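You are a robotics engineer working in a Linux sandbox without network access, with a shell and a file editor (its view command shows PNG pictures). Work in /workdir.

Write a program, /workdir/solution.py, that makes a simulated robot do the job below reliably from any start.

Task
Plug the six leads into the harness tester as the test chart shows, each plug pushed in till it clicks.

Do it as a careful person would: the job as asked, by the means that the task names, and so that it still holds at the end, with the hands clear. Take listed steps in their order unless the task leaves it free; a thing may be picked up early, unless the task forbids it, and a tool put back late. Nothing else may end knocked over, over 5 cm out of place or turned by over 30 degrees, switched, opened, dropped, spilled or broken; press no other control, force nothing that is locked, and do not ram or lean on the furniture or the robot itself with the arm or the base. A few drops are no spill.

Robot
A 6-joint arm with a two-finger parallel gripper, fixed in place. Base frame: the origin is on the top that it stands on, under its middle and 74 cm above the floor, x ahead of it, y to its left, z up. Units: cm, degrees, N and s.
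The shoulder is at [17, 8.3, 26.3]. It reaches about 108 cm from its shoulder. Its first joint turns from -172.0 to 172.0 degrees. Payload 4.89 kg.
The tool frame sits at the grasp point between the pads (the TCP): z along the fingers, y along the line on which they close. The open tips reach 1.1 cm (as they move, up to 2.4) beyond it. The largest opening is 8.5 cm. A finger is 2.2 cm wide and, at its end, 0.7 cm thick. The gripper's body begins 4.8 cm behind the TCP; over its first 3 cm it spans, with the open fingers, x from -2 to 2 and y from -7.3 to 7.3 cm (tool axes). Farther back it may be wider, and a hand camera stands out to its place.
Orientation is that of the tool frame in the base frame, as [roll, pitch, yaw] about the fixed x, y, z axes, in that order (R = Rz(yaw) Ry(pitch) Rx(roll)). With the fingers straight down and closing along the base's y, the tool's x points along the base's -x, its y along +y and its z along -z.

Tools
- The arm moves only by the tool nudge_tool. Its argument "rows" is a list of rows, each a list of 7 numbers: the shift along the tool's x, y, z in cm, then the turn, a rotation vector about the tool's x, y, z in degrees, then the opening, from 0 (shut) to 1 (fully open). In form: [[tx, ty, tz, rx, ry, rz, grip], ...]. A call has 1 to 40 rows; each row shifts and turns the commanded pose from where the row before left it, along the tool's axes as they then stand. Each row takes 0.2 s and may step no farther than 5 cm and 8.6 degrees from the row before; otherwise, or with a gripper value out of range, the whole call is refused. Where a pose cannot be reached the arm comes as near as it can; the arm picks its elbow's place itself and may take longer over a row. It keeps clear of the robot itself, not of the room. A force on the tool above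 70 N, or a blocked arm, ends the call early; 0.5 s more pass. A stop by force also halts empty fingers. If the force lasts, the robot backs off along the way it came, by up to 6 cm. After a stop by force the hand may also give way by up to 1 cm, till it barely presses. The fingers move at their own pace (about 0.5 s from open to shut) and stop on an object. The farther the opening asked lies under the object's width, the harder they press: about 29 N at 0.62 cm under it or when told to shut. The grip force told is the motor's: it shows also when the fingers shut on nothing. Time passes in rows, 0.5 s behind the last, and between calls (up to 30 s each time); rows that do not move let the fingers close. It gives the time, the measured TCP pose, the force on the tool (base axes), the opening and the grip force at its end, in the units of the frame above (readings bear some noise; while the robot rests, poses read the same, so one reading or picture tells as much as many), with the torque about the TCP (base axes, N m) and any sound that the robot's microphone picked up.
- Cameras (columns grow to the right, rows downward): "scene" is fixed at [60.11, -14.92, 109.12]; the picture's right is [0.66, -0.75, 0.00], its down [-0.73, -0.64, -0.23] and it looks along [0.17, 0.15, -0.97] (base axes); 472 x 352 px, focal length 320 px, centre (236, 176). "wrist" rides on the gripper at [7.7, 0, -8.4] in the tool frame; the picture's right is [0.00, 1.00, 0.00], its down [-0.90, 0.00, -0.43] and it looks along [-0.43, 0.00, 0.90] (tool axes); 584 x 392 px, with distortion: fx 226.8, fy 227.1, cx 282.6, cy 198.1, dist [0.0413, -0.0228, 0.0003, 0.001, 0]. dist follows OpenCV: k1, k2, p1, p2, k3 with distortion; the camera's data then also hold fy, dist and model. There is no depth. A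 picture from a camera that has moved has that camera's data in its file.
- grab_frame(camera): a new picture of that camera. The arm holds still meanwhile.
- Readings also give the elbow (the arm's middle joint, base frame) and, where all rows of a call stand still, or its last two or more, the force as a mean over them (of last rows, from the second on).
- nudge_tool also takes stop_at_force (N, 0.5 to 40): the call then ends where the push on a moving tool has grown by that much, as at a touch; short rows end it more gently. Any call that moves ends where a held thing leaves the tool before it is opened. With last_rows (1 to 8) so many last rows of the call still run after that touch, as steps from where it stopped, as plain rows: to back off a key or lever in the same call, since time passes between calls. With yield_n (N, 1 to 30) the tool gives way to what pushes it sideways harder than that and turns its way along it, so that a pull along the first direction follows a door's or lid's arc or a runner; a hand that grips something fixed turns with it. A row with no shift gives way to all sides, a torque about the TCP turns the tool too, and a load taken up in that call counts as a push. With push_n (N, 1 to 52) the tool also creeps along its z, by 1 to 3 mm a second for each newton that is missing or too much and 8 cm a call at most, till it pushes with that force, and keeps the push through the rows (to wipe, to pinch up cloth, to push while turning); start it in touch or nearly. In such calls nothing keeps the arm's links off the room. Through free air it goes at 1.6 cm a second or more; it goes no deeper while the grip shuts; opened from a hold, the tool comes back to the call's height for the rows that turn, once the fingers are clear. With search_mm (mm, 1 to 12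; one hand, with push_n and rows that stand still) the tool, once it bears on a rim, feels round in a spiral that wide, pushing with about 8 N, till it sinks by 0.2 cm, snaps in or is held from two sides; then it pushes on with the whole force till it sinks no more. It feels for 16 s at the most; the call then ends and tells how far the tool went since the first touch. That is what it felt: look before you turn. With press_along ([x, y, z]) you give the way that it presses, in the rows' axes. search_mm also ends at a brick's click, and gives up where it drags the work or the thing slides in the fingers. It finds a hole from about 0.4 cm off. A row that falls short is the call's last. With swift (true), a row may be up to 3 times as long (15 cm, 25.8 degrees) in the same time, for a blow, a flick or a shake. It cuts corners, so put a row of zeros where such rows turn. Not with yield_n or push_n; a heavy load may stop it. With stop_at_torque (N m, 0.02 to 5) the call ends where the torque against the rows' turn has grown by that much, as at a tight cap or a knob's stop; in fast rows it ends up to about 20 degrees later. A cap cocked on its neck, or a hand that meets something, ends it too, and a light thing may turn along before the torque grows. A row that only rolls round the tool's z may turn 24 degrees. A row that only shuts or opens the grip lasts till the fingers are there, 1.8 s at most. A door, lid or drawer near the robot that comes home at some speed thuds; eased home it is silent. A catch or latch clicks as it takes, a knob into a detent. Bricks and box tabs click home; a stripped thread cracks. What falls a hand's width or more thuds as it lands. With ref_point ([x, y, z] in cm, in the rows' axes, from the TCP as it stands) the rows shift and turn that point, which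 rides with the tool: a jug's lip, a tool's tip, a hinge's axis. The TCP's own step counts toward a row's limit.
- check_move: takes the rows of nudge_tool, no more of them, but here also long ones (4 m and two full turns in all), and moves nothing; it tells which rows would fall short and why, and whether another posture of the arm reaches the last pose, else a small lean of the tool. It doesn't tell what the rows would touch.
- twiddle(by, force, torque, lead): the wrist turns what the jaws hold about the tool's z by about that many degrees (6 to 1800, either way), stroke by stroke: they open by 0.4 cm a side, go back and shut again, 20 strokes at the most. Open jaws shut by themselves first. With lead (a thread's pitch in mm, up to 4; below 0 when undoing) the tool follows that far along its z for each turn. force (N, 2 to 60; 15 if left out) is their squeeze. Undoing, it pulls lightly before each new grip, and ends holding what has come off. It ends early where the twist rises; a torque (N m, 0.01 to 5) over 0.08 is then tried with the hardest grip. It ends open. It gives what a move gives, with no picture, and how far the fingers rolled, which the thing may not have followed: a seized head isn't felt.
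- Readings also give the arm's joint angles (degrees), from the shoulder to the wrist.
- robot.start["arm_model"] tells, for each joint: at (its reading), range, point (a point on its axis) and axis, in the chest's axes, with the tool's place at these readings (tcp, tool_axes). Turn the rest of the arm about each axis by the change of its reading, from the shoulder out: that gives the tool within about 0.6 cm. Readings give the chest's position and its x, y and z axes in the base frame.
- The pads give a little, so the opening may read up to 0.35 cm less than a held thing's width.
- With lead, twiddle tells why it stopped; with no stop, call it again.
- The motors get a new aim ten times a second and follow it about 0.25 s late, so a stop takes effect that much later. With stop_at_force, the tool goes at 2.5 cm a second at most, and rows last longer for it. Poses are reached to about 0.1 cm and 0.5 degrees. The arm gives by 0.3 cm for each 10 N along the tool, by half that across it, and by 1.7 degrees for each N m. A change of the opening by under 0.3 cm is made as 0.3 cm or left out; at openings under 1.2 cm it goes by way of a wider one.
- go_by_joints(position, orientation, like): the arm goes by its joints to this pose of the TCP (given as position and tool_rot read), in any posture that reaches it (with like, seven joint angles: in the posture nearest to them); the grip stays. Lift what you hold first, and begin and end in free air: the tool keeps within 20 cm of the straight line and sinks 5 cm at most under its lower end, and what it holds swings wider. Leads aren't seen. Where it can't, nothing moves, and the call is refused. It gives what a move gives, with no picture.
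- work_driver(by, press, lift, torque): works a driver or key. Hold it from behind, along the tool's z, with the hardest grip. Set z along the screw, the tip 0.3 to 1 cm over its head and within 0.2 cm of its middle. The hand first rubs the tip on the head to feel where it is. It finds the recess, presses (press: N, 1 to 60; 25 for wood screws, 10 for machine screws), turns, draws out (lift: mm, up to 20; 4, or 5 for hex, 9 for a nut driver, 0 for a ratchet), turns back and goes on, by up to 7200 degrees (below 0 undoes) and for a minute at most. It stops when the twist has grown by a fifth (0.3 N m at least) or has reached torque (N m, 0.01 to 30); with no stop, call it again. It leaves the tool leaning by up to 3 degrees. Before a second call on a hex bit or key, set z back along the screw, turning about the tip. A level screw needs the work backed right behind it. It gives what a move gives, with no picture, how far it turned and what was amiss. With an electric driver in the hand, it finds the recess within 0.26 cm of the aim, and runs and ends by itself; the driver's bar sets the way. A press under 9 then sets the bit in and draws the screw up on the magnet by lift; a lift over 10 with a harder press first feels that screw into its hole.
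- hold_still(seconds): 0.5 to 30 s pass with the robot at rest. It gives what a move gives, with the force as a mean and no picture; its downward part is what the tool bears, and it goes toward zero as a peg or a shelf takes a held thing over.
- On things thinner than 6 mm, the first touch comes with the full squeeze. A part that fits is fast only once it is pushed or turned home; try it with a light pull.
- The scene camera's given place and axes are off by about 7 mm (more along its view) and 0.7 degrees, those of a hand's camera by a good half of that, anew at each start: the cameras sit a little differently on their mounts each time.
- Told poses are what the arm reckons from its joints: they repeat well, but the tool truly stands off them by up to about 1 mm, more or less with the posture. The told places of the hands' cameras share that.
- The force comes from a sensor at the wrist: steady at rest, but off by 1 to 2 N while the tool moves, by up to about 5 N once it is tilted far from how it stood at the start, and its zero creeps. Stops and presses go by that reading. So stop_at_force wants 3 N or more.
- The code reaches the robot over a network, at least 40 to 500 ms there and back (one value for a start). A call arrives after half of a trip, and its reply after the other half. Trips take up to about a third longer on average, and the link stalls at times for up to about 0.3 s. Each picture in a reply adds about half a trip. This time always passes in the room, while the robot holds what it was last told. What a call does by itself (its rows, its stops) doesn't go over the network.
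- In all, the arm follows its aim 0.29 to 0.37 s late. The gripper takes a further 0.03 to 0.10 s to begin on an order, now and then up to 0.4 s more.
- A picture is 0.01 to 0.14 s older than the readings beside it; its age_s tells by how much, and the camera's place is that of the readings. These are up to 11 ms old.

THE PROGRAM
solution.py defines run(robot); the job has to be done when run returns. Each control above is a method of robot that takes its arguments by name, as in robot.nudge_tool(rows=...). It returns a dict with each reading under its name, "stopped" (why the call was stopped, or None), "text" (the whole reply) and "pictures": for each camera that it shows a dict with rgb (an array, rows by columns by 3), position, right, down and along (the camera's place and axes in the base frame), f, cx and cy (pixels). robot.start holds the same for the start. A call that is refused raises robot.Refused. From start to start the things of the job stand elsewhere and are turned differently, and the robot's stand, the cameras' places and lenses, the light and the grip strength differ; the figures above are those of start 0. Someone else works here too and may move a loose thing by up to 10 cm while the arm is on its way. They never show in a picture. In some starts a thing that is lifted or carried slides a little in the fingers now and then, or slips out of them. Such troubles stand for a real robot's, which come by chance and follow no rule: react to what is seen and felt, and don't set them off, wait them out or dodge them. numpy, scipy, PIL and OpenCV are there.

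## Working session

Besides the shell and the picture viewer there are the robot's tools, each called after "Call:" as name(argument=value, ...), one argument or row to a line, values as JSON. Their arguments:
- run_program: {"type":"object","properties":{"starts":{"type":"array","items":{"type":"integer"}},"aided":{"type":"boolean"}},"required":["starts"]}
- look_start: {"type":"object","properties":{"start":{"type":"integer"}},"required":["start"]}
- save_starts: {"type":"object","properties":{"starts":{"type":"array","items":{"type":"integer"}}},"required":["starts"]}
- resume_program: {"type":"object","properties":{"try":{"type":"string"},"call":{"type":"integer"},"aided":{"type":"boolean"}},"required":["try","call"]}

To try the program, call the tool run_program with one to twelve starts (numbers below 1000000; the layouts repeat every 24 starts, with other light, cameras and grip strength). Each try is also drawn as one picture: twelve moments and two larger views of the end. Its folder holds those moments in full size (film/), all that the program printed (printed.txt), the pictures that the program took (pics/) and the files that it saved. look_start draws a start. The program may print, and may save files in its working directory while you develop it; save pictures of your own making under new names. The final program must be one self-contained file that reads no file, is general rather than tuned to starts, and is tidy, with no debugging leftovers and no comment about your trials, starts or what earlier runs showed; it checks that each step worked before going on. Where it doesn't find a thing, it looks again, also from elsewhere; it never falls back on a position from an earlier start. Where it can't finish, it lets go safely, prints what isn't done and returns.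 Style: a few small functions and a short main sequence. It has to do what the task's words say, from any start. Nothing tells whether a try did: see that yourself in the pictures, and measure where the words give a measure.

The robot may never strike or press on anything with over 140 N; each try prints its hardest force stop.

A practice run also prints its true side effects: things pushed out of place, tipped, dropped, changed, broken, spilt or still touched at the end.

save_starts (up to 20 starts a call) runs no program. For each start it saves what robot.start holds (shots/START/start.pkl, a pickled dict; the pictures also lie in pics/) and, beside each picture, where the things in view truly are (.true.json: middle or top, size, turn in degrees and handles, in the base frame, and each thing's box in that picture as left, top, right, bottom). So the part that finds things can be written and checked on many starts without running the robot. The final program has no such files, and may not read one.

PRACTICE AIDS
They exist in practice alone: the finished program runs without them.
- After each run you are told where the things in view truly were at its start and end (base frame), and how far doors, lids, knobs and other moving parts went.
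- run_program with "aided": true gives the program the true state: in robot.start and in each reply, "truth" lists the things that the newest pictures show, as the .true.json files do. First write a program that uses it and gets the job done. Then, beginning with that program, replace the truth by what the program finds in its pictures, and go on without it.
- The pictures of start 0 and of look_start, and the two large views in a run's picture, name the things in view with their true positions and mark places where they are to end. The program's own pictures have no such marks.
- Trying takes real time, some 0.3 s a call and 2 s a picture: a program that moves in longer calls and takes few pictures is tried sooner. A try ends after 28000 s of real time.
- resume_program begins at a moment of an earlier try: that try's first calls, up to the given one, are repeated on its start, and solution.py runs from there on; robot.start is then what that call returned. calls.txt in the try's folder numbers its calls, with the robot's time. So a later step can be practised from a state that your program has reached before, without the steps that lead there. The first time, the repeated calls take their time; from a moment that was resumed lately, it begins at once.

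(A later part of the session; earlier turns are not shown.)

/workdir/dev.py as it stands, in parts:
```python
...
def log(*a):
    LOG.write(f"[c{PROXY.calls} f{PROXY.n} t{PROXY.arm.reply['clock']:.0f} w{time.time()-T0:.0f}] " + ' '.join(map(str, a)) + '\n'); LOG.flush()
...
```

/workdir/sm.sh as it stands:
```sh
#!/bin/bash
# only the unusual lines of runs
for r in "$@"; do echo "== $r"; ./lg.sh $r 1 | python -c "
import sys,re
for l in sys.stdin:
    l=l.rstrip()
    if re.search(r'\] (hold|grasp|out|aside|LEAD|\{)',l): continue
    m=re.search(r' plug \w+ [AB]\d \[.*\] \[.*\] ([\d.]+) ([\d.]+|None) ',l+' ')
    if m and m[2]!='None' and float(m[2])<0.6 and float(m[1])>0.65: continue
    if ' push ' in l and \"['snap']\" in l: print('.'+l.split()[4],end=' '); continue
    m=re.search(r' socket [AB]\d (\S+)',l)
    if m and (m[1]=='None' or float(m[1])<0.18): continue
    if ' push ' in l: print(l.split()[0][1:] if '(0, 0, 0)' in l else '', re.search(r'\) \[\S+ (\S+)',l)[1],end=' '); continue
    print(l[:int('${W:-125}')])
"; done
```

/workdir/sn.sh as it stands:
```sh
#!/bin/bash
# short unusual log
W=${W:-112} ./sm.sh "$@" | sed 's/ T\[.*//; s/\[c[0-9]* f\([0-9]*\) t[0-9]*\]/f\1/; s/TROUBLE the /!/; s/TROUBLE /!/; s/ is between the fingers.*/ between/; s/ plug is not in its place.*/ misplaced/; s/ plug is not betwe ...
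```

Call:
run_program(
  starts=[56,58,65,63,71,49,54,62,60,50,53,66],
  aided=true,
)

```text
start 56: the program ran to its end; ended at 941 s after 419 calls; force stops 0; side effects: none; picture: runs/036_start56/film.png
truly, at the start (base frame, cm): red lead middle [51.9, -3.5, 0.4]; red plug middle [46.1, -14.5, 0.8], turned 139.0 degrees; red plug middle [41.9, -10.9, 0.8], turned 139.0 degrees; blue lead middle [73.6, -41.4, 0.3]; blue plug middle [70.5, -53.4, 0.8], turned 152.0 degrees; yellow lead middle [41.3, 20.7, 0.3]; yellow plug middle [36.9, 9.1, 0.8], turned 146.0 degrees; yellow plug middle [32.2, 12.2, 0.8], turned 146.0 degrees; white lead middle [74.4, -12.7, 0.4]; white plug middle [71.9, -24.8, 0.8], turned 155.0 degrees; white plug middle [66.8, -22.5, 0.9], turned 157.0 degrees; orange lead middle [62.7, -18.9, 0.3]; orange plug middle [52.6, -26.2, 0.8], turned 113.0 degrees; orange plug middle [50.4, -21.0, 0.8], turned 113.0 degrees; black lead middle [51.4, 1.1, 0.4]; black plug middle [39.5, -3.8, 0.8], turned 103.0 degrees
truly, at the end (base frame, cm): red lead middle [58.1, -22.7, 2.8]; red plug middle [63.9, -40.0, 4.6], turned 136.0 degrees; red plug middle [41.2, -17.3, 4.6], turned 135.0 degrees; blue lead middle [59.8, -21.1, 2.8]; blue plug middle [60.9, -37.1, 4.6], turned 135.0 degrees; blue plug middle [44.1, -20.2, 4.6], turned 135.0 degrees; yellow lead middle [52.4, -16.8, 2.7]; yellow plug middle [58.0, -34.1, 4.6], turned 135.0 degrees; yellow plug middle [35.2, -11.3, 4.6], turned 135.0 degrees; white lead middle [49.6, -13.9, 3.3]; white plug middle [55.0, -31.1, 4.6], turned 135.0 degrees; white plug middle [32.2, -8.4, 4.6], turned 135.0 degrees; orange lead middle [46.3, -11.6, 2.4]; orange plug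 middle [52.0, -28.1, 4.6], turned 135.0 degrees; orange plug middle [29.3, -5.4, 4.6], turned 135.0 degrees; black lead middle [53.2, -14.5, 2.3]
All twelve plugs have clicked in and sit as the chart shows.

start 58: the program ran to its end; ended at 795 s after 347 calls; force stops 0; side effects: none; picture: runs/036_start58/film.png
truly, at the start (base frame, cm): red lead middle [74.7, 4.6, 0.4]; blue lead middle [44.6, 2.7, 0.3]; blue plug middle [42.6, 15.0, 0.8], turned -4.0 degrees; blue plug middle [48.2, 14.6, 0.8], turned -4.0 degrees; yellow lead middle [102.3, -2.5, 0.3]; white lead middle [58.7, -4.3, 0.3]; white plug middle [53.3, 6.8, 0.8], turned 13.0 degrees; white plug middle [58.7, 8.1, 0.8], turned 13.0 degrees; orange lead middle [76.6, -4.4, 0.4]; orange plug middle [70.1, 6.5, 0.8], turned 21.0 degrees; orange plug middle [72.8, 6.5, 1.2], turned 36.0 degrees; black lead middle [92.1, -2.8, 0.3]; test chart middle [70.6, 42.3, 18.5], turned -1.0 degrees
truly, at the end (base frame, cm): red lead middle [67.1, 11.4, 2.1]; red plug middle [51.4, 18.0, 4.7], turned -3.0 degrees; red plug middle [83.7, 18.1, 4.6], turned 0.0 degrees; blue lead middle [67.7, 7.8, 2.5]; blue plug middle [55.7, 18.1, 4.6], turned 0.0 degrees; blue plug middle [79.5, 18.1, 4.6], turned 0.0 degrees; yellow lead middle [76.4, 10.3, 3.0]; yellow plug middle [59.9, 18.1, 4.6], turned 0.0 degrees; yellow plug middle [92.1, 18.1, 4.6], turned 0.0 degrees; white lead middle [80.4, 9.9, 3.0]; white plug middle [64.1, 18.1, 4.6], turned 0.0 degrees; white plug middle [96.3, 18.1, 4.6], turned 0.0 degrees; orange lead middle [83.2, 11.8, 3.3]; orange plug middle [100.4, 18.1, 4.6], turned -2.0 degrees; orange plug middle [68.3, 18.1, 4.6], turned 0.0 degrees; black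 lead middle [82.6, 8.5, 2.5]
All twelve plugs have clicked in and sit as the chart shows.

start 65: the program ran to its end; ended at 880 s after 399 calls; force stops 0; side effects: none; picture: runs/036_start65/film.png
truly, at the start (base frame, cm): red lead middle [86.1, 0.7, 0.3]; red plug middle [78.3, 9.7, 0.8], turned 35.0 degrees; red plug middle [82.9, 13.0, 0.8], turned 36.0 degrees; blue lead middle [43.4, 2.9, 0.3]; blue plug middle [39.7, 14.7, 0.8], turned 4.0 degrees; blue plug middle [45.3, 15.1, 0.8], turned 4.0 degrees; yellow lead middle [102.2, -14.0, 0.0]; yellow plug middle [101.2, -2.3, 0.9], turned -14.0 degrees; yellow plug middle [106.0, -1.8, 0.8], turned -4.0 degrees; white lead middle [62.1, -4.4, 0.3]; white plug middle [57.4, 7.1, 0.8], turned 9.0 degrees; white plug middle [62.9, 7.9, 0.8], turned 9.0 degrees; orange lead middle [71.0, 3.7, 0.3]; orange plug middle [65.7, 15.0, 0.8], turned 12.0 degrees; orange plug middle [71.2, 16.2, 0.8], turned 12.0 degrees; black lead middle [95.2, -5.1, 0.5]
truly, at the end (base frame, cm): red lead middle [67.7, 10.0, 2.3]; red plug middle [51.5, 18.1, 4.6], turned 1.0 degrees; red plug middle [83.7, 18.1, 4.6], turned 0.0 degrees; blue lead middle [67.9, 7.7, 2.7]; blue plug middle [55.7, 18.1, 4.6], turned 0.0 degrees; blue plug middle [79.5, 18.1, 4.6], turned 0.0 degrees; yellow lead middle [75.9, 9.9, 2.6]; yellow plug middle [60.0, 18.0, 4.6], turned 4.0 degrees; yellow plug middle [92.1, 18.1, 4.5], turned 0.0 degrees; white lead middle [80.2, 9.8, 3.3]; white plug middle [64.1, 18.1, 4.6], turned 0.0 degrees; white plug middle [96.3, 18.1, 4.6], turned 0.0 degrees; orange lead middle [84.1, 10.4, 2.4]; orange plug middle [68.3, 18.1, 4.6], turned 0.0 degrees; orange plug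 middle [100.5, 18.1, 4.6], turned 0.0 degrees; black lead middle [79.6, 8.5, 2.7]
All twelve plugs have clicked in and sit as the chart shows.

start 63: the program ran to its end; ended at 1174 s after 468 calls; force stops 0; side effects: none; picture: runs/036_start63/film.png
truly, at the start (base frame, cm): red lead middle [85.0, 1.0, 0.3]; red plug middle [80.5, 12.6, 0.8], turned 8.0 degrees; red plug middle [86.0, 13.4, 0.8], turned 8.0 degrees; blue lead middle [36.8, -1.7, 0.3]; blue plug middle [40.1, 10.2, 0.8], turned -29.0 degrees; blue plug middle [45.0, 7.5, 0.8], turned -29.0 degrees; yellow lead middle [105.4, 1.5, 0.4]; yellow plug middle [110.3, 12.9, 0.8], turned -11.0 degrees; white lead middle [52.7, 0.7, 0.3]; white plug middle [52.8, 13.1, 0.8], turned -13.0 degrees; white plug middle [58.2, 11.8, 0.8], turned -13.0 degrees; orange lead middle [67.0, 1.7, 0.3]; orange plug middle [65.5, 14.0, 0.8], turned -6.0 degrees; orange plug middle [71.1, 13.4, 0.8], turned -6.0 degrees; black lead middle [100.9, 3.6, 0.5]; black plug middle [91.5, 11.6, 0.8], turned 35.0 degrees
truly, at the end (base frame, cm): red lead middle [67.9, 10.2, 2.3]; red plug middle [51.5, 18.1, 4.6], turned 0.0 degrees; red plug middle [83.7, 18.1, 4.6], turned 0.0 degrees; blue lead middle [67.7, 7.7, 2.5]; blue plug middle [55.7, 18.1, 4.6], turned 0.0 degrees; blue plug middle [79.5, 18.1, 4.6], turned 0.0 degrees; yellow lead middle [76.8, 10.9, 2.6]; yellow plug middle [59.9, 18.1, 4.6], turned 0.0 degrees; yellow plug middle [92.1, 18.1, 4.6], turned 0.0 degrees; white lead middle [80.2, 9.9, 2.8]; white plug middle [64.1, 18.1, 4.6], turned 0.0 degrees; white plug middle [96.3, 18.1, 4.6], turned 0.0 degrees; orange lead middle [83.9, 10.7, 2.8]; orange plug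 middle [68.3, 18.1, 4.6], turned 1.0 degrees; orange plug middle [100.5, 17.9, 4.4], turned 0.0 degrees; black lead middle [81.1, 7.0, 1.7]
All twelve plugs have clicked in and sit as the chart shows.

start 71: the program ran to its end; ended at 1026 s after 416 calls; force stops 0; side effects: none; picture: runs/036_start71/film.png
truly, at the start (base frame, cm): red lead middle [78.7, 1.8, 0.3]; red plug middle [79.9, 14.1, 0.8], turned -19.0 degrees; red plug middle [85.2, 12.4, 0.8], turned -19.0 degrees; blue lead middle [42.0, -10.7, 0.3]; blue plug middle [45.3, 1.3, 0.8], turned -28.0 degrees; blue plug middle [50.2, -1.4, 0.8], turned -28.0 degrees; yellow lead middle [105.0, 1.1, 0.3]; white lead middle [59.1, -0.7, 0.3]; white plug middle [51.2, 9.1, 0.8], turned 28.0 degrees; white plug middle [56.4, 11.2, 0.8], turned 23.0 degrees; orange lead middle [69.7, -5.7, 0.3]; orange plug middle [69.9, 6.4, 0.8], turned -14.0 degrees; orange plug middle [74.7, 5.8, 0.8], turned -15.0 degrees; black lead middle [95.1, -4.9, 0.3]
truly, at the end (base frame, cm): red lead middle [67.9, 10.5, 2.3]; red plug middle [51.5, 18.1, 4.6], turned 0.0 degrees; red plug middle [83.7, 18.1, 4.6], turned 0.0 degrees; blue lead middle [67.6, 7.7, 2.5]; blue plug middle [55.7, 18.1, 4.6], turned 0.0 degrees; blue plug middle [79.5, 18.1, 4.6], turned 0.0 degrees; yellow lead middle [76.0, 9.6, 3.5]; yellow plug middle [59.9, 18.1, 4.7], turned 1.0 degrees; yellow plug middle [92.1, 18.1, 4.6], turned 0.0 degrees; white lead middle [80.2, 9.8, 3.2]; white plug middle [64.1, 18.1, 4.6], turned 0.0 degrees; white plug middle [96.3, 18.1, 4.6], turned -1.0 degrees; orange lead middle [83.9, 9.8, 2.2]; orange plug middle [68.3, 18.1, 4.6], turned 1.0 degrees; orange plug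 middle [100.4, 18.0, 4.5], turned -4.0 degrees; black lead middle [79.7, 6.8, 2.1]
All twelve plugs have clicked in and sit as the chart shows.

start 49: the program ran to its end; ended at 1479 s after 649 calls; force stops 0; side effects: none; picture: runs/036_start49/film.png
truly, at the start (base frame, cm): red lead middle [82.9, -1.9, 0.3]; red plug middle [78.8, 9.8, 0.8], turned 6.0 degrees; red plug middle [84.4, 10.4, 0.8], turned 6.0 degrees; blue lead middle [47.2, 5.0, 0.3]; blue plug middle [39.4, 14.5, 0.8], turned 26.0 degrees; blue plug middle [44.4, 17.0, 0.8], turned 26.0 degrees; yellow lead middle [96.7, -7.7, 0.3]; yellow plug middle [94.4, 4.5, 0.8], turned -3.0 degrees; yellow plug middle [100.0, 4.2, 0.8], turned -3.0 degrees; white lead middle [60.1, -5.9, 0.3]; white plug middle [57.5, 6.2, 0.8], turned -1.0 degrees; white plug middle [63.1, 6.1, 0.8], turned -1.0 degrees; orange lead middle [75.4, 5.0, 0.3]; orange plug middle [73.3, 15.5, 0.8], turned 18.0 degrees; orange plug middle [78.6, 17.1, 0.8], turned 18.0 degrees; black lead middle [87.1, -9.2, 0.4]
truly, at the end (base frame, cm): red lead middle [68.2, 10.9, 2.6]; red plug middle [51.5, 18.1, 4.6], turned 1.0 degrees; red plug middle [83.7, 18.1, 4.5], turned 0.0 degrees; blue lead middle [67.6, 7.8, 2.4]; blue plug middle [55.7, 18.1, 4.6], turned 0.0 degrees; blue plug middle [79.5, 18.1, 4.6], turned 0.0 degrees; yellow lead middle [75.9, 9.9, 2.7]; yellow plug middle [59.9, 18.1, 4.6], turned 0.0 degrees; yellow plug middle [92.1, 18.1, 4.6], turned 0.0 degrees; white lead middle [80.2, 9.9, 2.8]; white plug middle [64.1, 18.1, 4.6], turned 0.0 degrees; white plug middle [96.3, 18.1, 4.6], turned 0.0 degrees; orange lead middle [82.6, 12.7, 2.8]; orange plug middle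 [68.3, 18.1, 4.6], turned 0.0 degrees; orange plug middle [100.5, 18.1, 4.6], turned -1.0 degrees; black lead middle [76.2, 12.4, 3.5]
All twelve plugs have clicked in and sit as the chart shows.

start 54: the program ran to its end; ended at 782 s after 345 calls; force stops 0; side effects: none; picture: runs/036_start54/film.png
truly, at the start (base frame, cm): red lead middle [74.9, -2.1, 0.3]; red plug middle [77.4, 10.1, 0.8], turned -25.0 degrees; red plug middle [82.5, 7.7, 0.8], turned -25.0 degrees; blue lead middle [45.9, -4.6, 0.3]; blue plug middle [39.5, 6.0, 0.8], turned 18.0 degrees; blue plug middle [44.8, 7.7, 0.8], turned 18.0 degrees; yellow lead middle [101.6, -2.8, 0.3]; yellow plug middle [103.2, 9.6, 0.8], turned -20.0 degrees; white lead middle [52.3, 4.7, 0.3]; white plug middle [48.5, 16.5, 0.8], turned 5.0 degrees; white plug middle [54.1, 17.0, 0.8], turned 5.0 degrees; orange lead middle [66.0, 1.8, 0.3]; orange plug middle [63.5, 14.0, 0.8], turned -2.0 degrees; orange plug middle [69.1, 13.8, 0.8], turned -2.0 degrees; black lead middle [88.4, 4.1, 0.3]; black plug middle [89.5, 16.4, 0.8], turned -18.0 degrees
truly, at the end (base frame, cm): red lead middle [67.8, 10.6, 2.5]; red plug middle [51.5, 18.1, 4.6], turned 0.0 degrees; red plug middle [83.7, 18.1, 4.7], turned 0.0 degrees; blue lead middle [67.7, 7.7, 2.5]; blue plug middle [55.7, 18.1, 4.6], turned 0.0 degrees; blue plug middle [79.5, 18.1, 4.6], turned 0.0 degrees; yellow lead middle [75.9, 9.6, 3.4]; yellow plug middle [59.9, 18.1, 4.6], turned 0.0 degrees; yellow plug middle [92.1, 18.1, 4.6], turned 0.0 degrees; white lead middle [80.2, 9.9, 3.0]; white plug middle [64.1, 18.1, 4.6], turned 0.0 degrees; white plug middle [96.3, 18.1, 4.6], turned 0.0 degrees;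 orange lead middle [84.3, 9.7, 3.0]; orange plug middle [68.3, 18.1, 4.6], turned 1.0 degrees; orange plug middle [100.5, 18.1, 4.6], turned 0.0 degrees; black lead middle [80.5, 6.9, 1.9]
All twelve plugs have clicked in and sit as the chart shows.

start 62: the program ran to its end; ended at 796 s after 340 calls; force stops 0; side effects: none; picture: runs/036_start62/film.png
truly, at the start (base frame, cm): red lead middle [29.2, 55.7, 0.3]; red plug middle [17.3, 52.0, 0.8], turned 94.0 degrees; red plug middle [16.9, 57.5, 0.8], turned 94.0 degrees; blue lead middle [42.9, 19.8, 0.2]; blue plug middle [31.3, 15.3, 0.8], turned 98.0 degrees; blue plug middle [30.5, 20.9, 0.8], turned 98.0 degrees; yellow lead middle [31.7, 78.0, 0.3]; yellow plug middle [19.4, 76.9, 0.8], turned 82.0 degrees; yellow plug middle [20.2, 82.5, 0.8], turned 82.0 degrees; white lead middle [38.9, 32.3, 0.3]; white plug middle [27.4, 27.6, 0.8], turned 99.0 degrees; white plug middle [26.6, 33.2, 0.8], turned 99.0 degrees; orange lead middle [24.8, 37.1, 0.3]; orange plug middle [12.8, 33.6, 0.8], turned 93.0 degrees; orange plug middle [12.7, 39.2, 0.8], turned 93.0 degrees; black lead middle [25.0, 64.8, 0.3]
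truly, at the end (base frame, cm): red lead middle [19.8, 37.7, 2.3]; red plug middle [11.7, 21.5, 4.6], turned 91.0 degrees; red plug middle [11.7, 53.7, 4.6], turned 90.0 degrees; blue lead middle [22.1, 37.8, 2.5]; blue plug middle [11.7, 25.7, 4.6], turned 90.0 degrees; blue plug middle [11.7, 49.5, 4.6], turned 90.0 degrees; yellow lead middle [20.2, 46.0, 2.9]; yellow plug middle [11.7, 29.9, 4.5], turned 91.0 degrees; yellow plug middle [11.7, 62.1, 4.4], turned 90.0 degrees; white lead middle [20.0, 50.2, 3.3]; white plug middle [11.7, 34.1, 4.6], turned 90.0 degrees; white plug middle [11.7, 66.3, 4.6], turned 90.0 degrees; orange lead middle [19.6, 54.2, 2.8]; orange plug middle [11.7, 38.3, 4.6], turned 90.0 degrees; orange plug middle [11.7, 70.5, 4.6], turned 90.0 degrees; black lead middle [23.0, 50.2, 1.9]
All twelve plugs have clicked in and sit as the chart shows.

start 60: the program ran to its end; ended at 936 s after 416 calls; force stops 0; side effects: none; picture: runs/036_start60/film.png
truly, at the start (base frame, cm): red lead middle [80.0, 2.0, 0.8]; red plug middle [79.3, 15.0, 0.8], turned -4.0 degrees; red plug middle [85.6, 12.5, 0.8], turned -12.0 degrees; blue lead middle [42.7, -1.7, 0.3]; blue plug middle [42.1, 10.6, 0.8], turned -10.0 degrees; blue plug middle [47.6, 9.7, 0.8], turned -10.0 degrees; yellow lead middle [101.4, 5.4, 0.3]; yellow plug middle [105.7, 17.1, 0.8], turned -33.0 degrees; yellow plug middle [110.4, 14.0, 0.8], turned -33.0 degrees; white lead middle [58.8, 3.2, 0.3]; white plug middle [57.3, 15.5, 0.8], turned -6.0 degrees; white plug middle [62.9, 14.9, 0.8], turned -6.0 degrees; orange lead middle [75.8, -5.7, 0.3]; orange plug middle [70.9, 5.6, 0.8], turned 11.0 degrees; orange plug middle [76.3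, 6.7, 0.8], turned 8.0 degrees; black lead middle [87.4, -6.2, 0.3]
truly, at the end (base frame, cm): red lead middle [67.7, 9.9, 2.6]; red plug middle [51.6, 18.1, 4.6], turned 1.0 degrees; red plug middle [83.7, 18.1, 4.6], turned 0.0 degrees; blue lead middle [67.7, 7.7, 2.5]; blue plug middle [55.7, 18.1, 4.6], turned 0.0 degrees; blue plug middle [79.5, 18.1, 4.6], turned 0.0 degrees; yellow lead middle [75.9, 9.6, 3.4]; yellow plug middle [59.9, 18.1, 4.6], turned 0.0 degrees; yellow plug middle [92.1, 18.1, 4.6], turned 0.0 degrees; white lead middle [80.1, 9.8, 3.1]; white plug middle [64.1, 18.1, 4.6], turned 0.0 degrees; white plug middle [96.3, 18.1, 4.6], turned 0.0 degrees; orange lead middle [84.4, 10.0, 2.4]; orange plug middle [68.3, 18.1, 4.6], turned 1.0 degrees; orange plug middle [100.5, 18.1, 4.6], turned 0.0 degrees; black lead middle [80.1, 6.7, 2.1]
All twelve plugs have clicked in and sit as the chart shows.

start 50: the program ran to its end; ended at 1007 s after 456 calls; force stops 0; side effects: none; picture: runs/036_start50/film.png
truly, at the start (base frame, cm): red lead middle [83.2, 3.5, 0.3]; red plug middle [80.1, 15.5, 0.8], turned 1.0 degrees; red plug middle [85.7, 15.7, 0.8], turned 1.0 degrees; blue lead middle [35.6, 2.6, 0.3]; blue plug middle [39.5, 14.4, 0.8], turned -31.0 degrees; blue plug middle [44.3, 11.5, 0.8], turned -31.0 degrees; yellow lead middle [97.0, -11.2, 0.3]; yellow plug middle [94.9, 1.0, 0.8], turned -3.0 degrees; yellow plug middle [100.5, 0.7, 0.8], turned -3.0 degrees; white lead middle [65.4, -7.1, 0.5]; white plug middle [57.6, 2.6, 0.8], turned 27.0 degrees; white plug middle [62.8, 5.1, 0.8], turned 25.0 degrees; orange lead middle [65.2, -3.7, 0.4]; orange plug middle [70.4, 7.5,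 0.8], turned -37.0 degrees; orange plug middle [74.9, 4.1, 0.8], turned -37.0 degrees; black lead middle [97.7, 2.7, 0.4]
truly, at the end (base frame, cm): red lead middle [67.1, 10.5, 3.1]; red plug middle [51.5, 18.1, 4.6], turned 0.0 degrees; red plug middle [83.7, 18.1, 4.6], turned 0.0 degrees; blue lead middle [67.7, 7.7, 2.6]; blue plug middle [55.7, 18.1, 4.6], turned 0.0 degrees; blue plug middle [79.5, 18.1, 4.6], turned 0.0 degrees; yellow lead middle [75.9, 9.7, 3.4]; yellow plug middle [59.9, 18.1, 4.6], turned 0.0 degrees; yellow plug middle [92.1, 18.1, 4.6], turned 0.0 degrees; white lead middle [80.2, 9.8, 3.2]; white plug middle [64.1, 18.1, 4.6], turned 0.0 degrees; white plug middle [96.3, 18.1, 4.6], turned 0.0 degrees; orange lead middle [84.1, 9.6, 2.7]; orange plug middle [68.4, 18.0, 4.5], turned 3.0 degrees; orange plug middle [100.5, 18.1, 4.6], turned 0.0 degrees; black lead middle [78.1, 7.4, 2.0]
All twelve plugs have clicked in and sit as the chart shows.

start 53: the program ran to its end; ended at 1371 s after 574 calls; force stops 0; side effects: none; picture: runs/036_start53/film.png
truly, at the start (base frame, cm): red lead middle [83.0, -5.3, 0.3]; red plug middle [76.6, 5.3, 0.8], turned 18.0 degrees; red plug middle [81.9, 7.1, 0.8], turned 18.0 degrees; blue lead middle [39.1, -0.1, 0.3]; blue plug middle [43.7, 11.4, 0.8], turned -35.0 degrees; blue plug middle [48.3, 8.2, 0.8], turned -35.0 degrees; yellow lead middle [103.8, -6.2, 0.3]; yellow plug middle [102.4, 6.1, 0.8], turned -7.0 degrees; yellow plug middle [107.9, 5.5, 0.8], turned -6.0 degrees; white lead middle [62.2, -2.7, 0.3]; white plug middle [56.5, 8.3, 0.8], turned 14.0 degrees; white plug middle [61.9, 9.7, 0.8], turned 14.0 degrees; orange lead middle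 [72.8, 3.8, 0.3]; orange plug middle [69.2, 15.2, 0.8], turned 12.0 degrees; orange plug middle [74.7, 16.4, 0.8], turned 12.0 degrees; black lead middle [99.3, 2.7, 0.3]
truly, at the end (base frame, cm): red lead middle [69.1, 12.7, 2.2]; red plug middle [83.7, 18.1, 4.5], turned 0.0 degrees; red plug middle [51.6, 18.0, 4.6], turned 4.0 degrees; blue lead middle [67.8, 7.7, 2.5]; blue plug middle [55.7, 18.1, 4.6], turned 0.0 degrees; blue plug middle [79.5, 18.1, 4.6], turned 0.0 degrees; yellow lead middle [75.9, 9.7, 3.4]; yellow plug middle [59.9, 18.1, 4.6], turned 0.0 degrees; yellow plug middle [92.1, 18.1, 4.6], turned 0.0 degrees; white lead middle [80.2, 9.8, 3.1]; white plug middle [64.1, 18.1, 4.6], turned 0.0 degrees; white plug middle [96.3, 18.1, 4.6], turned 0.0 degrees; orange lead middle [83.6, 11.0, 2.2]; orange plug middle [68.3, 18.1, 4.6], turned 0.0 degrees; orange plug middle [100.5, 18.0, 4.6], turned -1.0 degrees; black lead middle [77.4, 7.8, 2.2]
All twelve plugs have clicked in and sit as the chart shows.

start 66: the program ran to its end; ended at 793 s after 363 calls; force stops 0; side effects: none; picture: runs/036_start66/film.png
truly, at the start (base frame, cm): red lead middle [86.2, 1.7, 0.6]; red plug middle [79.0, 11.4, 0.8], turned 26.0 degrees; blue lead middle [32.0, 11.5, 0.3]; blue plug middle [35.8, 23.2, 0.8], turned -31.0 degrees; blue plug middle [40.6, 20.3, 0.8], turned -31.0 degrees; yellow lead middle [101.7, -1.3, 0.3]; yellow plug middle [103.1, 11.0, 0.8], turned -19.0 degrees; yellow plug middle [108.4, 9.2, 0.8], turned -19.0 degrees; white lead middle [46.2, 4.7, 0.3]; white plug middle [50.8, 16.3, 0.8], turned -35.0 degrees; white plug middle [55.4, 13.1, 0.8], turned -35.0 degrees; orange lead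 middle [72.8, 4.7, 0.3]; orange plug middle [66.6, 15.4, 0.8], turned 17.0 degrees; orange plug middle [71.9, 17.1, 0.8], turned 17.0 degrees; black lead middle [86.4, -11.7, 0.2]; black plug middle [83.7, 0.4, 0.8], turned -1.0 degrees
truly, at the end (base frame, cm): red lead middle [67.6, 9.7, 2.7]; red plug middle [51.5, 18.1, 4.7], turned 0.0 degrees; red plug middle [83.7, 18.1, 4.6], turned 0.0 degrees; blue lead middle [67.7, 7.7, 2.5]; blue plug middle [55.7, 18.1, 4.6], turned 0.0 degrees; blue plug middle [79.5, 18.1, 4.6], turned 0.0 degrees; yellow lead middle [76.0, 9.7, 3.4]; yellow plug middle [59.9, 18.1, 4.6], turned 0.0 degrees; yellow plug middle [92.1, 18.1, 4.6], turned 0.0 degrees; white lead middle [80.2, 10.0, 2.5]; white plug middle [64.1, 18.1, 4.6], turned 0.0 degrees; white plug middle [96.3, 18.1, 4.6], turned 0.0 degrees; orange lead middle [84.4, 10.0, 2.4]; orange plug middle [68.3, 18.1, 4.6], turned 0.0 degrees; orange plug middle [100.5, 18.1, 4.6], turned 0.0 degrees; black lead middle [80.2, 6.7, 2.1]
All twelve plugs have clicked in and sit as the chart shows.
```

```bash
cd /workdir; python - <<'E'
import re,glob,numpy as np
for d in sorted(glob.glob('/workdir/runs/036_start*')):
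    L=[l for l in open(d+'/log.txt') if ' socket ' in l][-12:]
    g=[];t=[]
    for l in L:
        m=re.search(r'socket (\w\d) (\S+)(?: TRUE d\[(.*?)\] yaw (\S+) tilt (\S+))?',l); g.append(float(m[2])); v=np.array(m[3].split(),float) if m[3] else [9,np.nan,0]; t.append(-v[1] if abs(v[0])<1 else np.nan)
    g=np.array(g);t=np.array(t); g0=np.median(g);t0=np.nanmedian(t)
    print(d[-2:],'med',round(g0,2),round(t0,2),'|',[(L[i].split('socket ')[1][:2],round(float(g[i]-g0),2),round(float(t[i]-t0),2)) for i in range(12) if abs(g[i]-g0)>.065 or t[i]-t0>.04])
E
./sn.sh 036_start49 036_start53 036_start63
```

```text
49 med 0.02 0.06 | [('A6', -0.09, nan)]
50 med -0.01 0.03 | [('A1', 0.0, 0.04), ('A5', 0.06, 0.1), ('B3', 0.0, 0.06)]
53 med 0.08 0.02 | [('A1', 0.06, 0.09), ('A6', -0.09, nan), ('B6', 0.09, 0.11)]
54 med 0.05 -0.0 | [('A6', -0.09, nan)]
56 med 0.02 0.02 | [('A6', -0.09, nan)]
58 med 0.05 -0.02 | [('A1', 0.0, 0.1), ('A6', -0.09, 0.0), ('B3', -0.09, 0.0)]
60 med 0.0 -0.08 | [('A1', 0.01, 0.06), ('A2', 0.01, 0.05), ('B3', -0.08, nan)]
62 med 0.0 0.01 | [('A3', 0.07, -0.03), ('A6', 0.01, 0.09), ('B3', -0.08, 0.01), ('B4', 0.1, 0.01)]
63 med 0.02 0.0 | [('B3', -0.09, -0.02), ('B6', 0.15, 0.16)]
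65 med -0.01 0.0 | [('A3', 0.09, 0.07), ('B4', 0.09, 0.01)]
66 med -0.01 -0.02 | []
71 med 0.04 -0.15 | [('A6', -0.08, 0.0), ('B3', -0.08, -0.01), ('B6', 0.07, 0.08)]
== 036_start49
f13 plug red A1 [2.81 -9.66 0.8] [6.1 0 0] 0.85 0.71
f15 pull red 0.9 0.24 [] [3.2 -13 2.5] [6 0 5] lift 4.0 by [-9 -12.7]
f15 pinch 0.68
f15 !red lead was not gripped alone
f22 plug red A1 [2.8 -9.68 0.8] [6.7 0 0] 0.86 0.67
.A1 .B2 f35 plug orange B6 [2.39 -2.58 0.8] [-1.8 0 0] 0.86 1.26
f37 pull orange 1.62 0.32 [] [-0.2 -7.2 2.7] [-62 0 25] lift 4.0 by [-1.8 -5.3]
f40 plug orange B6 [1.34 -4.94 0.8] [5.5 0 0] 0.85 2.53
f42 pull orange 2.31 0.56 ['black'] [-7.3 -17.2 2.5] [-23 0 5] lift 0.7 by [-3.8 -12.9]
f45 plug orange B6 [-4.81 -15.41 0.8] [26.6 0 0] 0.74 1.56
f45 !orange missed
f53 plug orange B6 [-5.51 -14.49 0.8] [33.2 0 0] 0.59 1.02
f53 !orange missed
f69 plug orange A5 [-10.14 -13.17 0.8] [5.1 0 0] 0.68 1.46
f71 pull orange nose 0.98 0.42 ['white', 'orange'] [-10.3 -11.1 2.8] [5 -0 12] lift 0.3 by [2.6 4
f71 pinch 1.88
f83 plug orange A5 [-8.78 -10.82 0.8] [1 0 0] 0.84 0.68
f90 stopped: stopped in row 2: the held thing left the tool; the commanded pose is now the measured
f97 plug black A6 [9.13 -7.39 0.98] [-67.2 0 -8.1] 0.65 1.59
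f99 pull black 2.69 0.38 [] [-6.2 -15.1 2.5] [-51 0 5] lift 0.7 by [-5.6 0.4]
f102 plug black A6 [5.04 -10.96 0.83] [-87.5 18.2 3.1] 0.79 None
f104 pull black 2.16 0.55 [] [1.5 -17.6 2.5] [-84 0 5] lift 4.0 by [3.6 2.1]
f107 plug black A6 [5.03 -11.03 0.8] [-89.8 0 0] 0.76 0.86
f108 !another lead between
f115 plug black A6 [5.27 -10.76 0.88] [-86.9 20.7 2.7] 0.79 None
f117 pull black 2.14 0.49 [] [6.2 -14.9 2.5] [108 0 5] lift 0.7 by [10.6 3.3]
f117 pinch 0.76
f117 !black lead was not gripped alone
.B3 f129 plug black A6 [5.26 -10.71 0.8] [-91.3 0 0] 0.74 0.87
f132 stopped: stopped in row 3: the held thing left the tool; the commanded pose is now the measured
f132 lay down [7.8 -8.3 0.8] [-81 0 0] 30
f141 plug black A6 [4.14 -10.83 0.93] [-90.4 23.1 0.5] 0.64 None
f143 pull black 2.64 0.36 [] [-5.6 -15.2 2.5] [18 0 5] lift 0.7 by [-5 2.5]
f146 plug black A6 [2.07 -11.58 0.8] [-99.3 0 0] 0.67 0.72
f146 !black missed
f151 plug black A6 [5.54 -12.17 0.8] [-104.5 0 0] 0.78 0.77
.A6 .A3 .B4 .B5 .A4 .B1 .A2 f201 SEATED 12 []
== 036_start53
f13 plug red A1 [0.48 -14.24 0.8] [17.7 0 0] 0.86 0.73
f15 pull red 0.51 0.14 [] [1.8 -18.4 2.5] [18 0 5] lift 4.0 by [9.2 -4.1]
f15 pull stopped p[11.06 -22.39 2.98] a[-17.5 0.1 4.4] F[-0.2 -0.2 1.5]
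.A1 f23 plug red B2 [-3 -18.16 0.8] [-92.2 0 0] 0.86 0.72
f25 pull red nose 0.83 0.26 [] [-3.4 -18.2 2.7] [-78 0 40] lift 0.3 by [6.2 3.7]
f25 pinch 1.91
f25 pull stopped p[2.84 -14.57 3.04] a[-72.4 -0.2 40] F[-0.7 -0.2 0.6]
f28 plug red B2 [-0.59 -15.73 0.8] [-90.6 0 0] 0.87 0.64
f41 plug orange A5 [-8.93 -2.81 1.12] [72.5 -0 -8.1] 0.89 None
f43 pull orange 2.41 0.76 [] [-3.1 -5.3 3.7] [60 0 25] lift 0.7 by [2.1 -7.2]
f43 ['heard: pop']
.A5 f61 plug red B2 [6.65 -11.61 1.22] [-36.1 -0 10.3] 0.72 0.72
f63 pull red nose 0.65 0.17 [] [7.4 -10.5 3.3] [-36 0 10] lift 0.3 by [-2.5 4.2]
f63 pinch 1.6
f67 lay down [-2.6 -19.2 0.8] [-11 0 0] -30
f67 lay down [-3.5 -21.5 0.8] [-11 0 0] -30
f67 lay down [5.2 -6.1 1.2] [-21 0 12] -30
f71 lay down [7.6 -9.3 0.8] [-31 0 0] 30
f75 lay down [5 -7.6 0.8] [-22 0 0] -30
f79 lay down [-4.1 -20.4 0.8] [-0 0 0] -30
c304 -0.06 c306 0.42 .B2 f91 plug black A6 [21.53 -7 0.8] [25.6 0 0] 0.64 None
f93 pull black 2.92 0.32 [] [19.5 -19.8 2.5] [-26 0 5] lift 0.7 by [-13.5 -6.5]
.A6 .B3 f110 regrip [21 0 0] 1.91
.B5 .A4 .B1 .A2 .A3 .B4 f147 socket A5 0.26
f150 socket B6 0.44
f150 tamp A5 [] p[-7.78 -4.75 6.12] a
f161 SEATED 12 []
== 036_start63
c121 0.66 .A5 f49 plug black A6 [15.45 -7.89 0.8] [35.1 0 0] 0.6 0.73
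f51 pull black nose 1.21 0.41 [] [14.9 -7.2 2.8] [35 0 22] lift 0.3 by [-4.5 1.7]
f51 pinch 1.91
f54 plug black A6 [11.57 -6.41 0.8] [40.1 0 0] 0.82 0.78
.A6 f59 plug black B3 [20.27 -2.27 0.8] [0.8 0 0] 0.85 2.7
f61 pull black 2.05 0.36 ['yellow'] [14.6 -16.5 2.5] [-47 0 5] lift 0.7 by [2.7 -12.5]
f61 pull stopped p[15.52 -21.05 3.19] a[-47.1 0.1 5] F[-1.6 1 0.7]
f64 plug black B3 [20.41 -4.42 0.8] [-3 0 0] 0.79 1.01
c225 1.4 f66 failed the plug gave way in the fingers at B3
f66 lay down [17.9 -4.3 0.8] [-3 0 0] 0
f66 !plug gave way in the fingers at B3
f71 plug black B3 [17.87 -5.24 0.8] [-8.4 0 0] 0.8 0.91
.B3 .A3 f86 plug yellow B4 [22.8 -8.24 0.8] [-94.2 0 0] 0.78 0.72
c312 0.07 c314 0.37  0.55  0.53 f90 tamp B4 [] p[16.09 -5.22 6.16] a
f92 socket B4 0.41
f92 tamp B4 ['snap'] p[16.01 -4.79 5.91] a
f100 plug white B5 [-17.79 -7.67 0.8] [-13.5 0 0] 0.84 0.74
f102 pull white 0.47 0.13 [] [-19.7 -15.8 2.5] [-13 0 5] lift 0.7 by [-4.2 -6.7]
.B5 .A4 .B1 .A2 f132 SEATED 12 []
```

```bash
cd /workdir; ls; wc -l p1_base* p2_tester* p3_see* p4_bench* p5_handle* dev.py main_a.py; cat build.sh final.sh
```

```text
__pycache__
build.sh
data.py
dev.py
edge.py
final.sh
find0.py
geo0.py
geo1.py
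geo2.py
lg.sh
lib0.py
main_a.py
main_x.py
ms.sh
old
p1_base.py
p2_tester.py
p3_see.py
p4_bench.py
p5_handle.py
pics
runs
seat.py
shots
sm.sh
sn.sh
solution.py
start0
stats.py
tm.py
tmp
tt.py
tv.py
vf.py
vg.py
vm.py
  241 p1_base.py
  125 p2_tester.py
  286 p3_see.py
  169 p4_bench.py
  640 p5_handle.py
   56 dev.py
   44 main_a.py
 1561 total
#!/bin/bash
cd /workdir; cat p1_base.py p2_tester.py p3_see.py p4_bench.py p5_handle.py dev.py ${1:-main_a.py} > solution.py; python -m py_compile solution.py; python -m pyflakes solution.py 2>/dev/null
#!/bin/bash
# tidy build without logging -> solution.py
cd /workdir; for f in p1_base.py p2_tester.py p3_see.py p4_bench.py p5_handle.py main_a.py; do python - $f <<'PY'
import sys,re
s=''.join(l for l in open(sys.argv[1]) if not re.match(r'\s*log\(',l))
print(s.strip('\n')+'\n\n')
PY
done | python -c "import sys;print(sys.stdin.read().rstrip('\n'))" > solution.py; python -m py_compile solution.py; python -m pyflakes solution.py 2>/dev/null; grep -n 'log(\|truth\|feel(' solution.py
```

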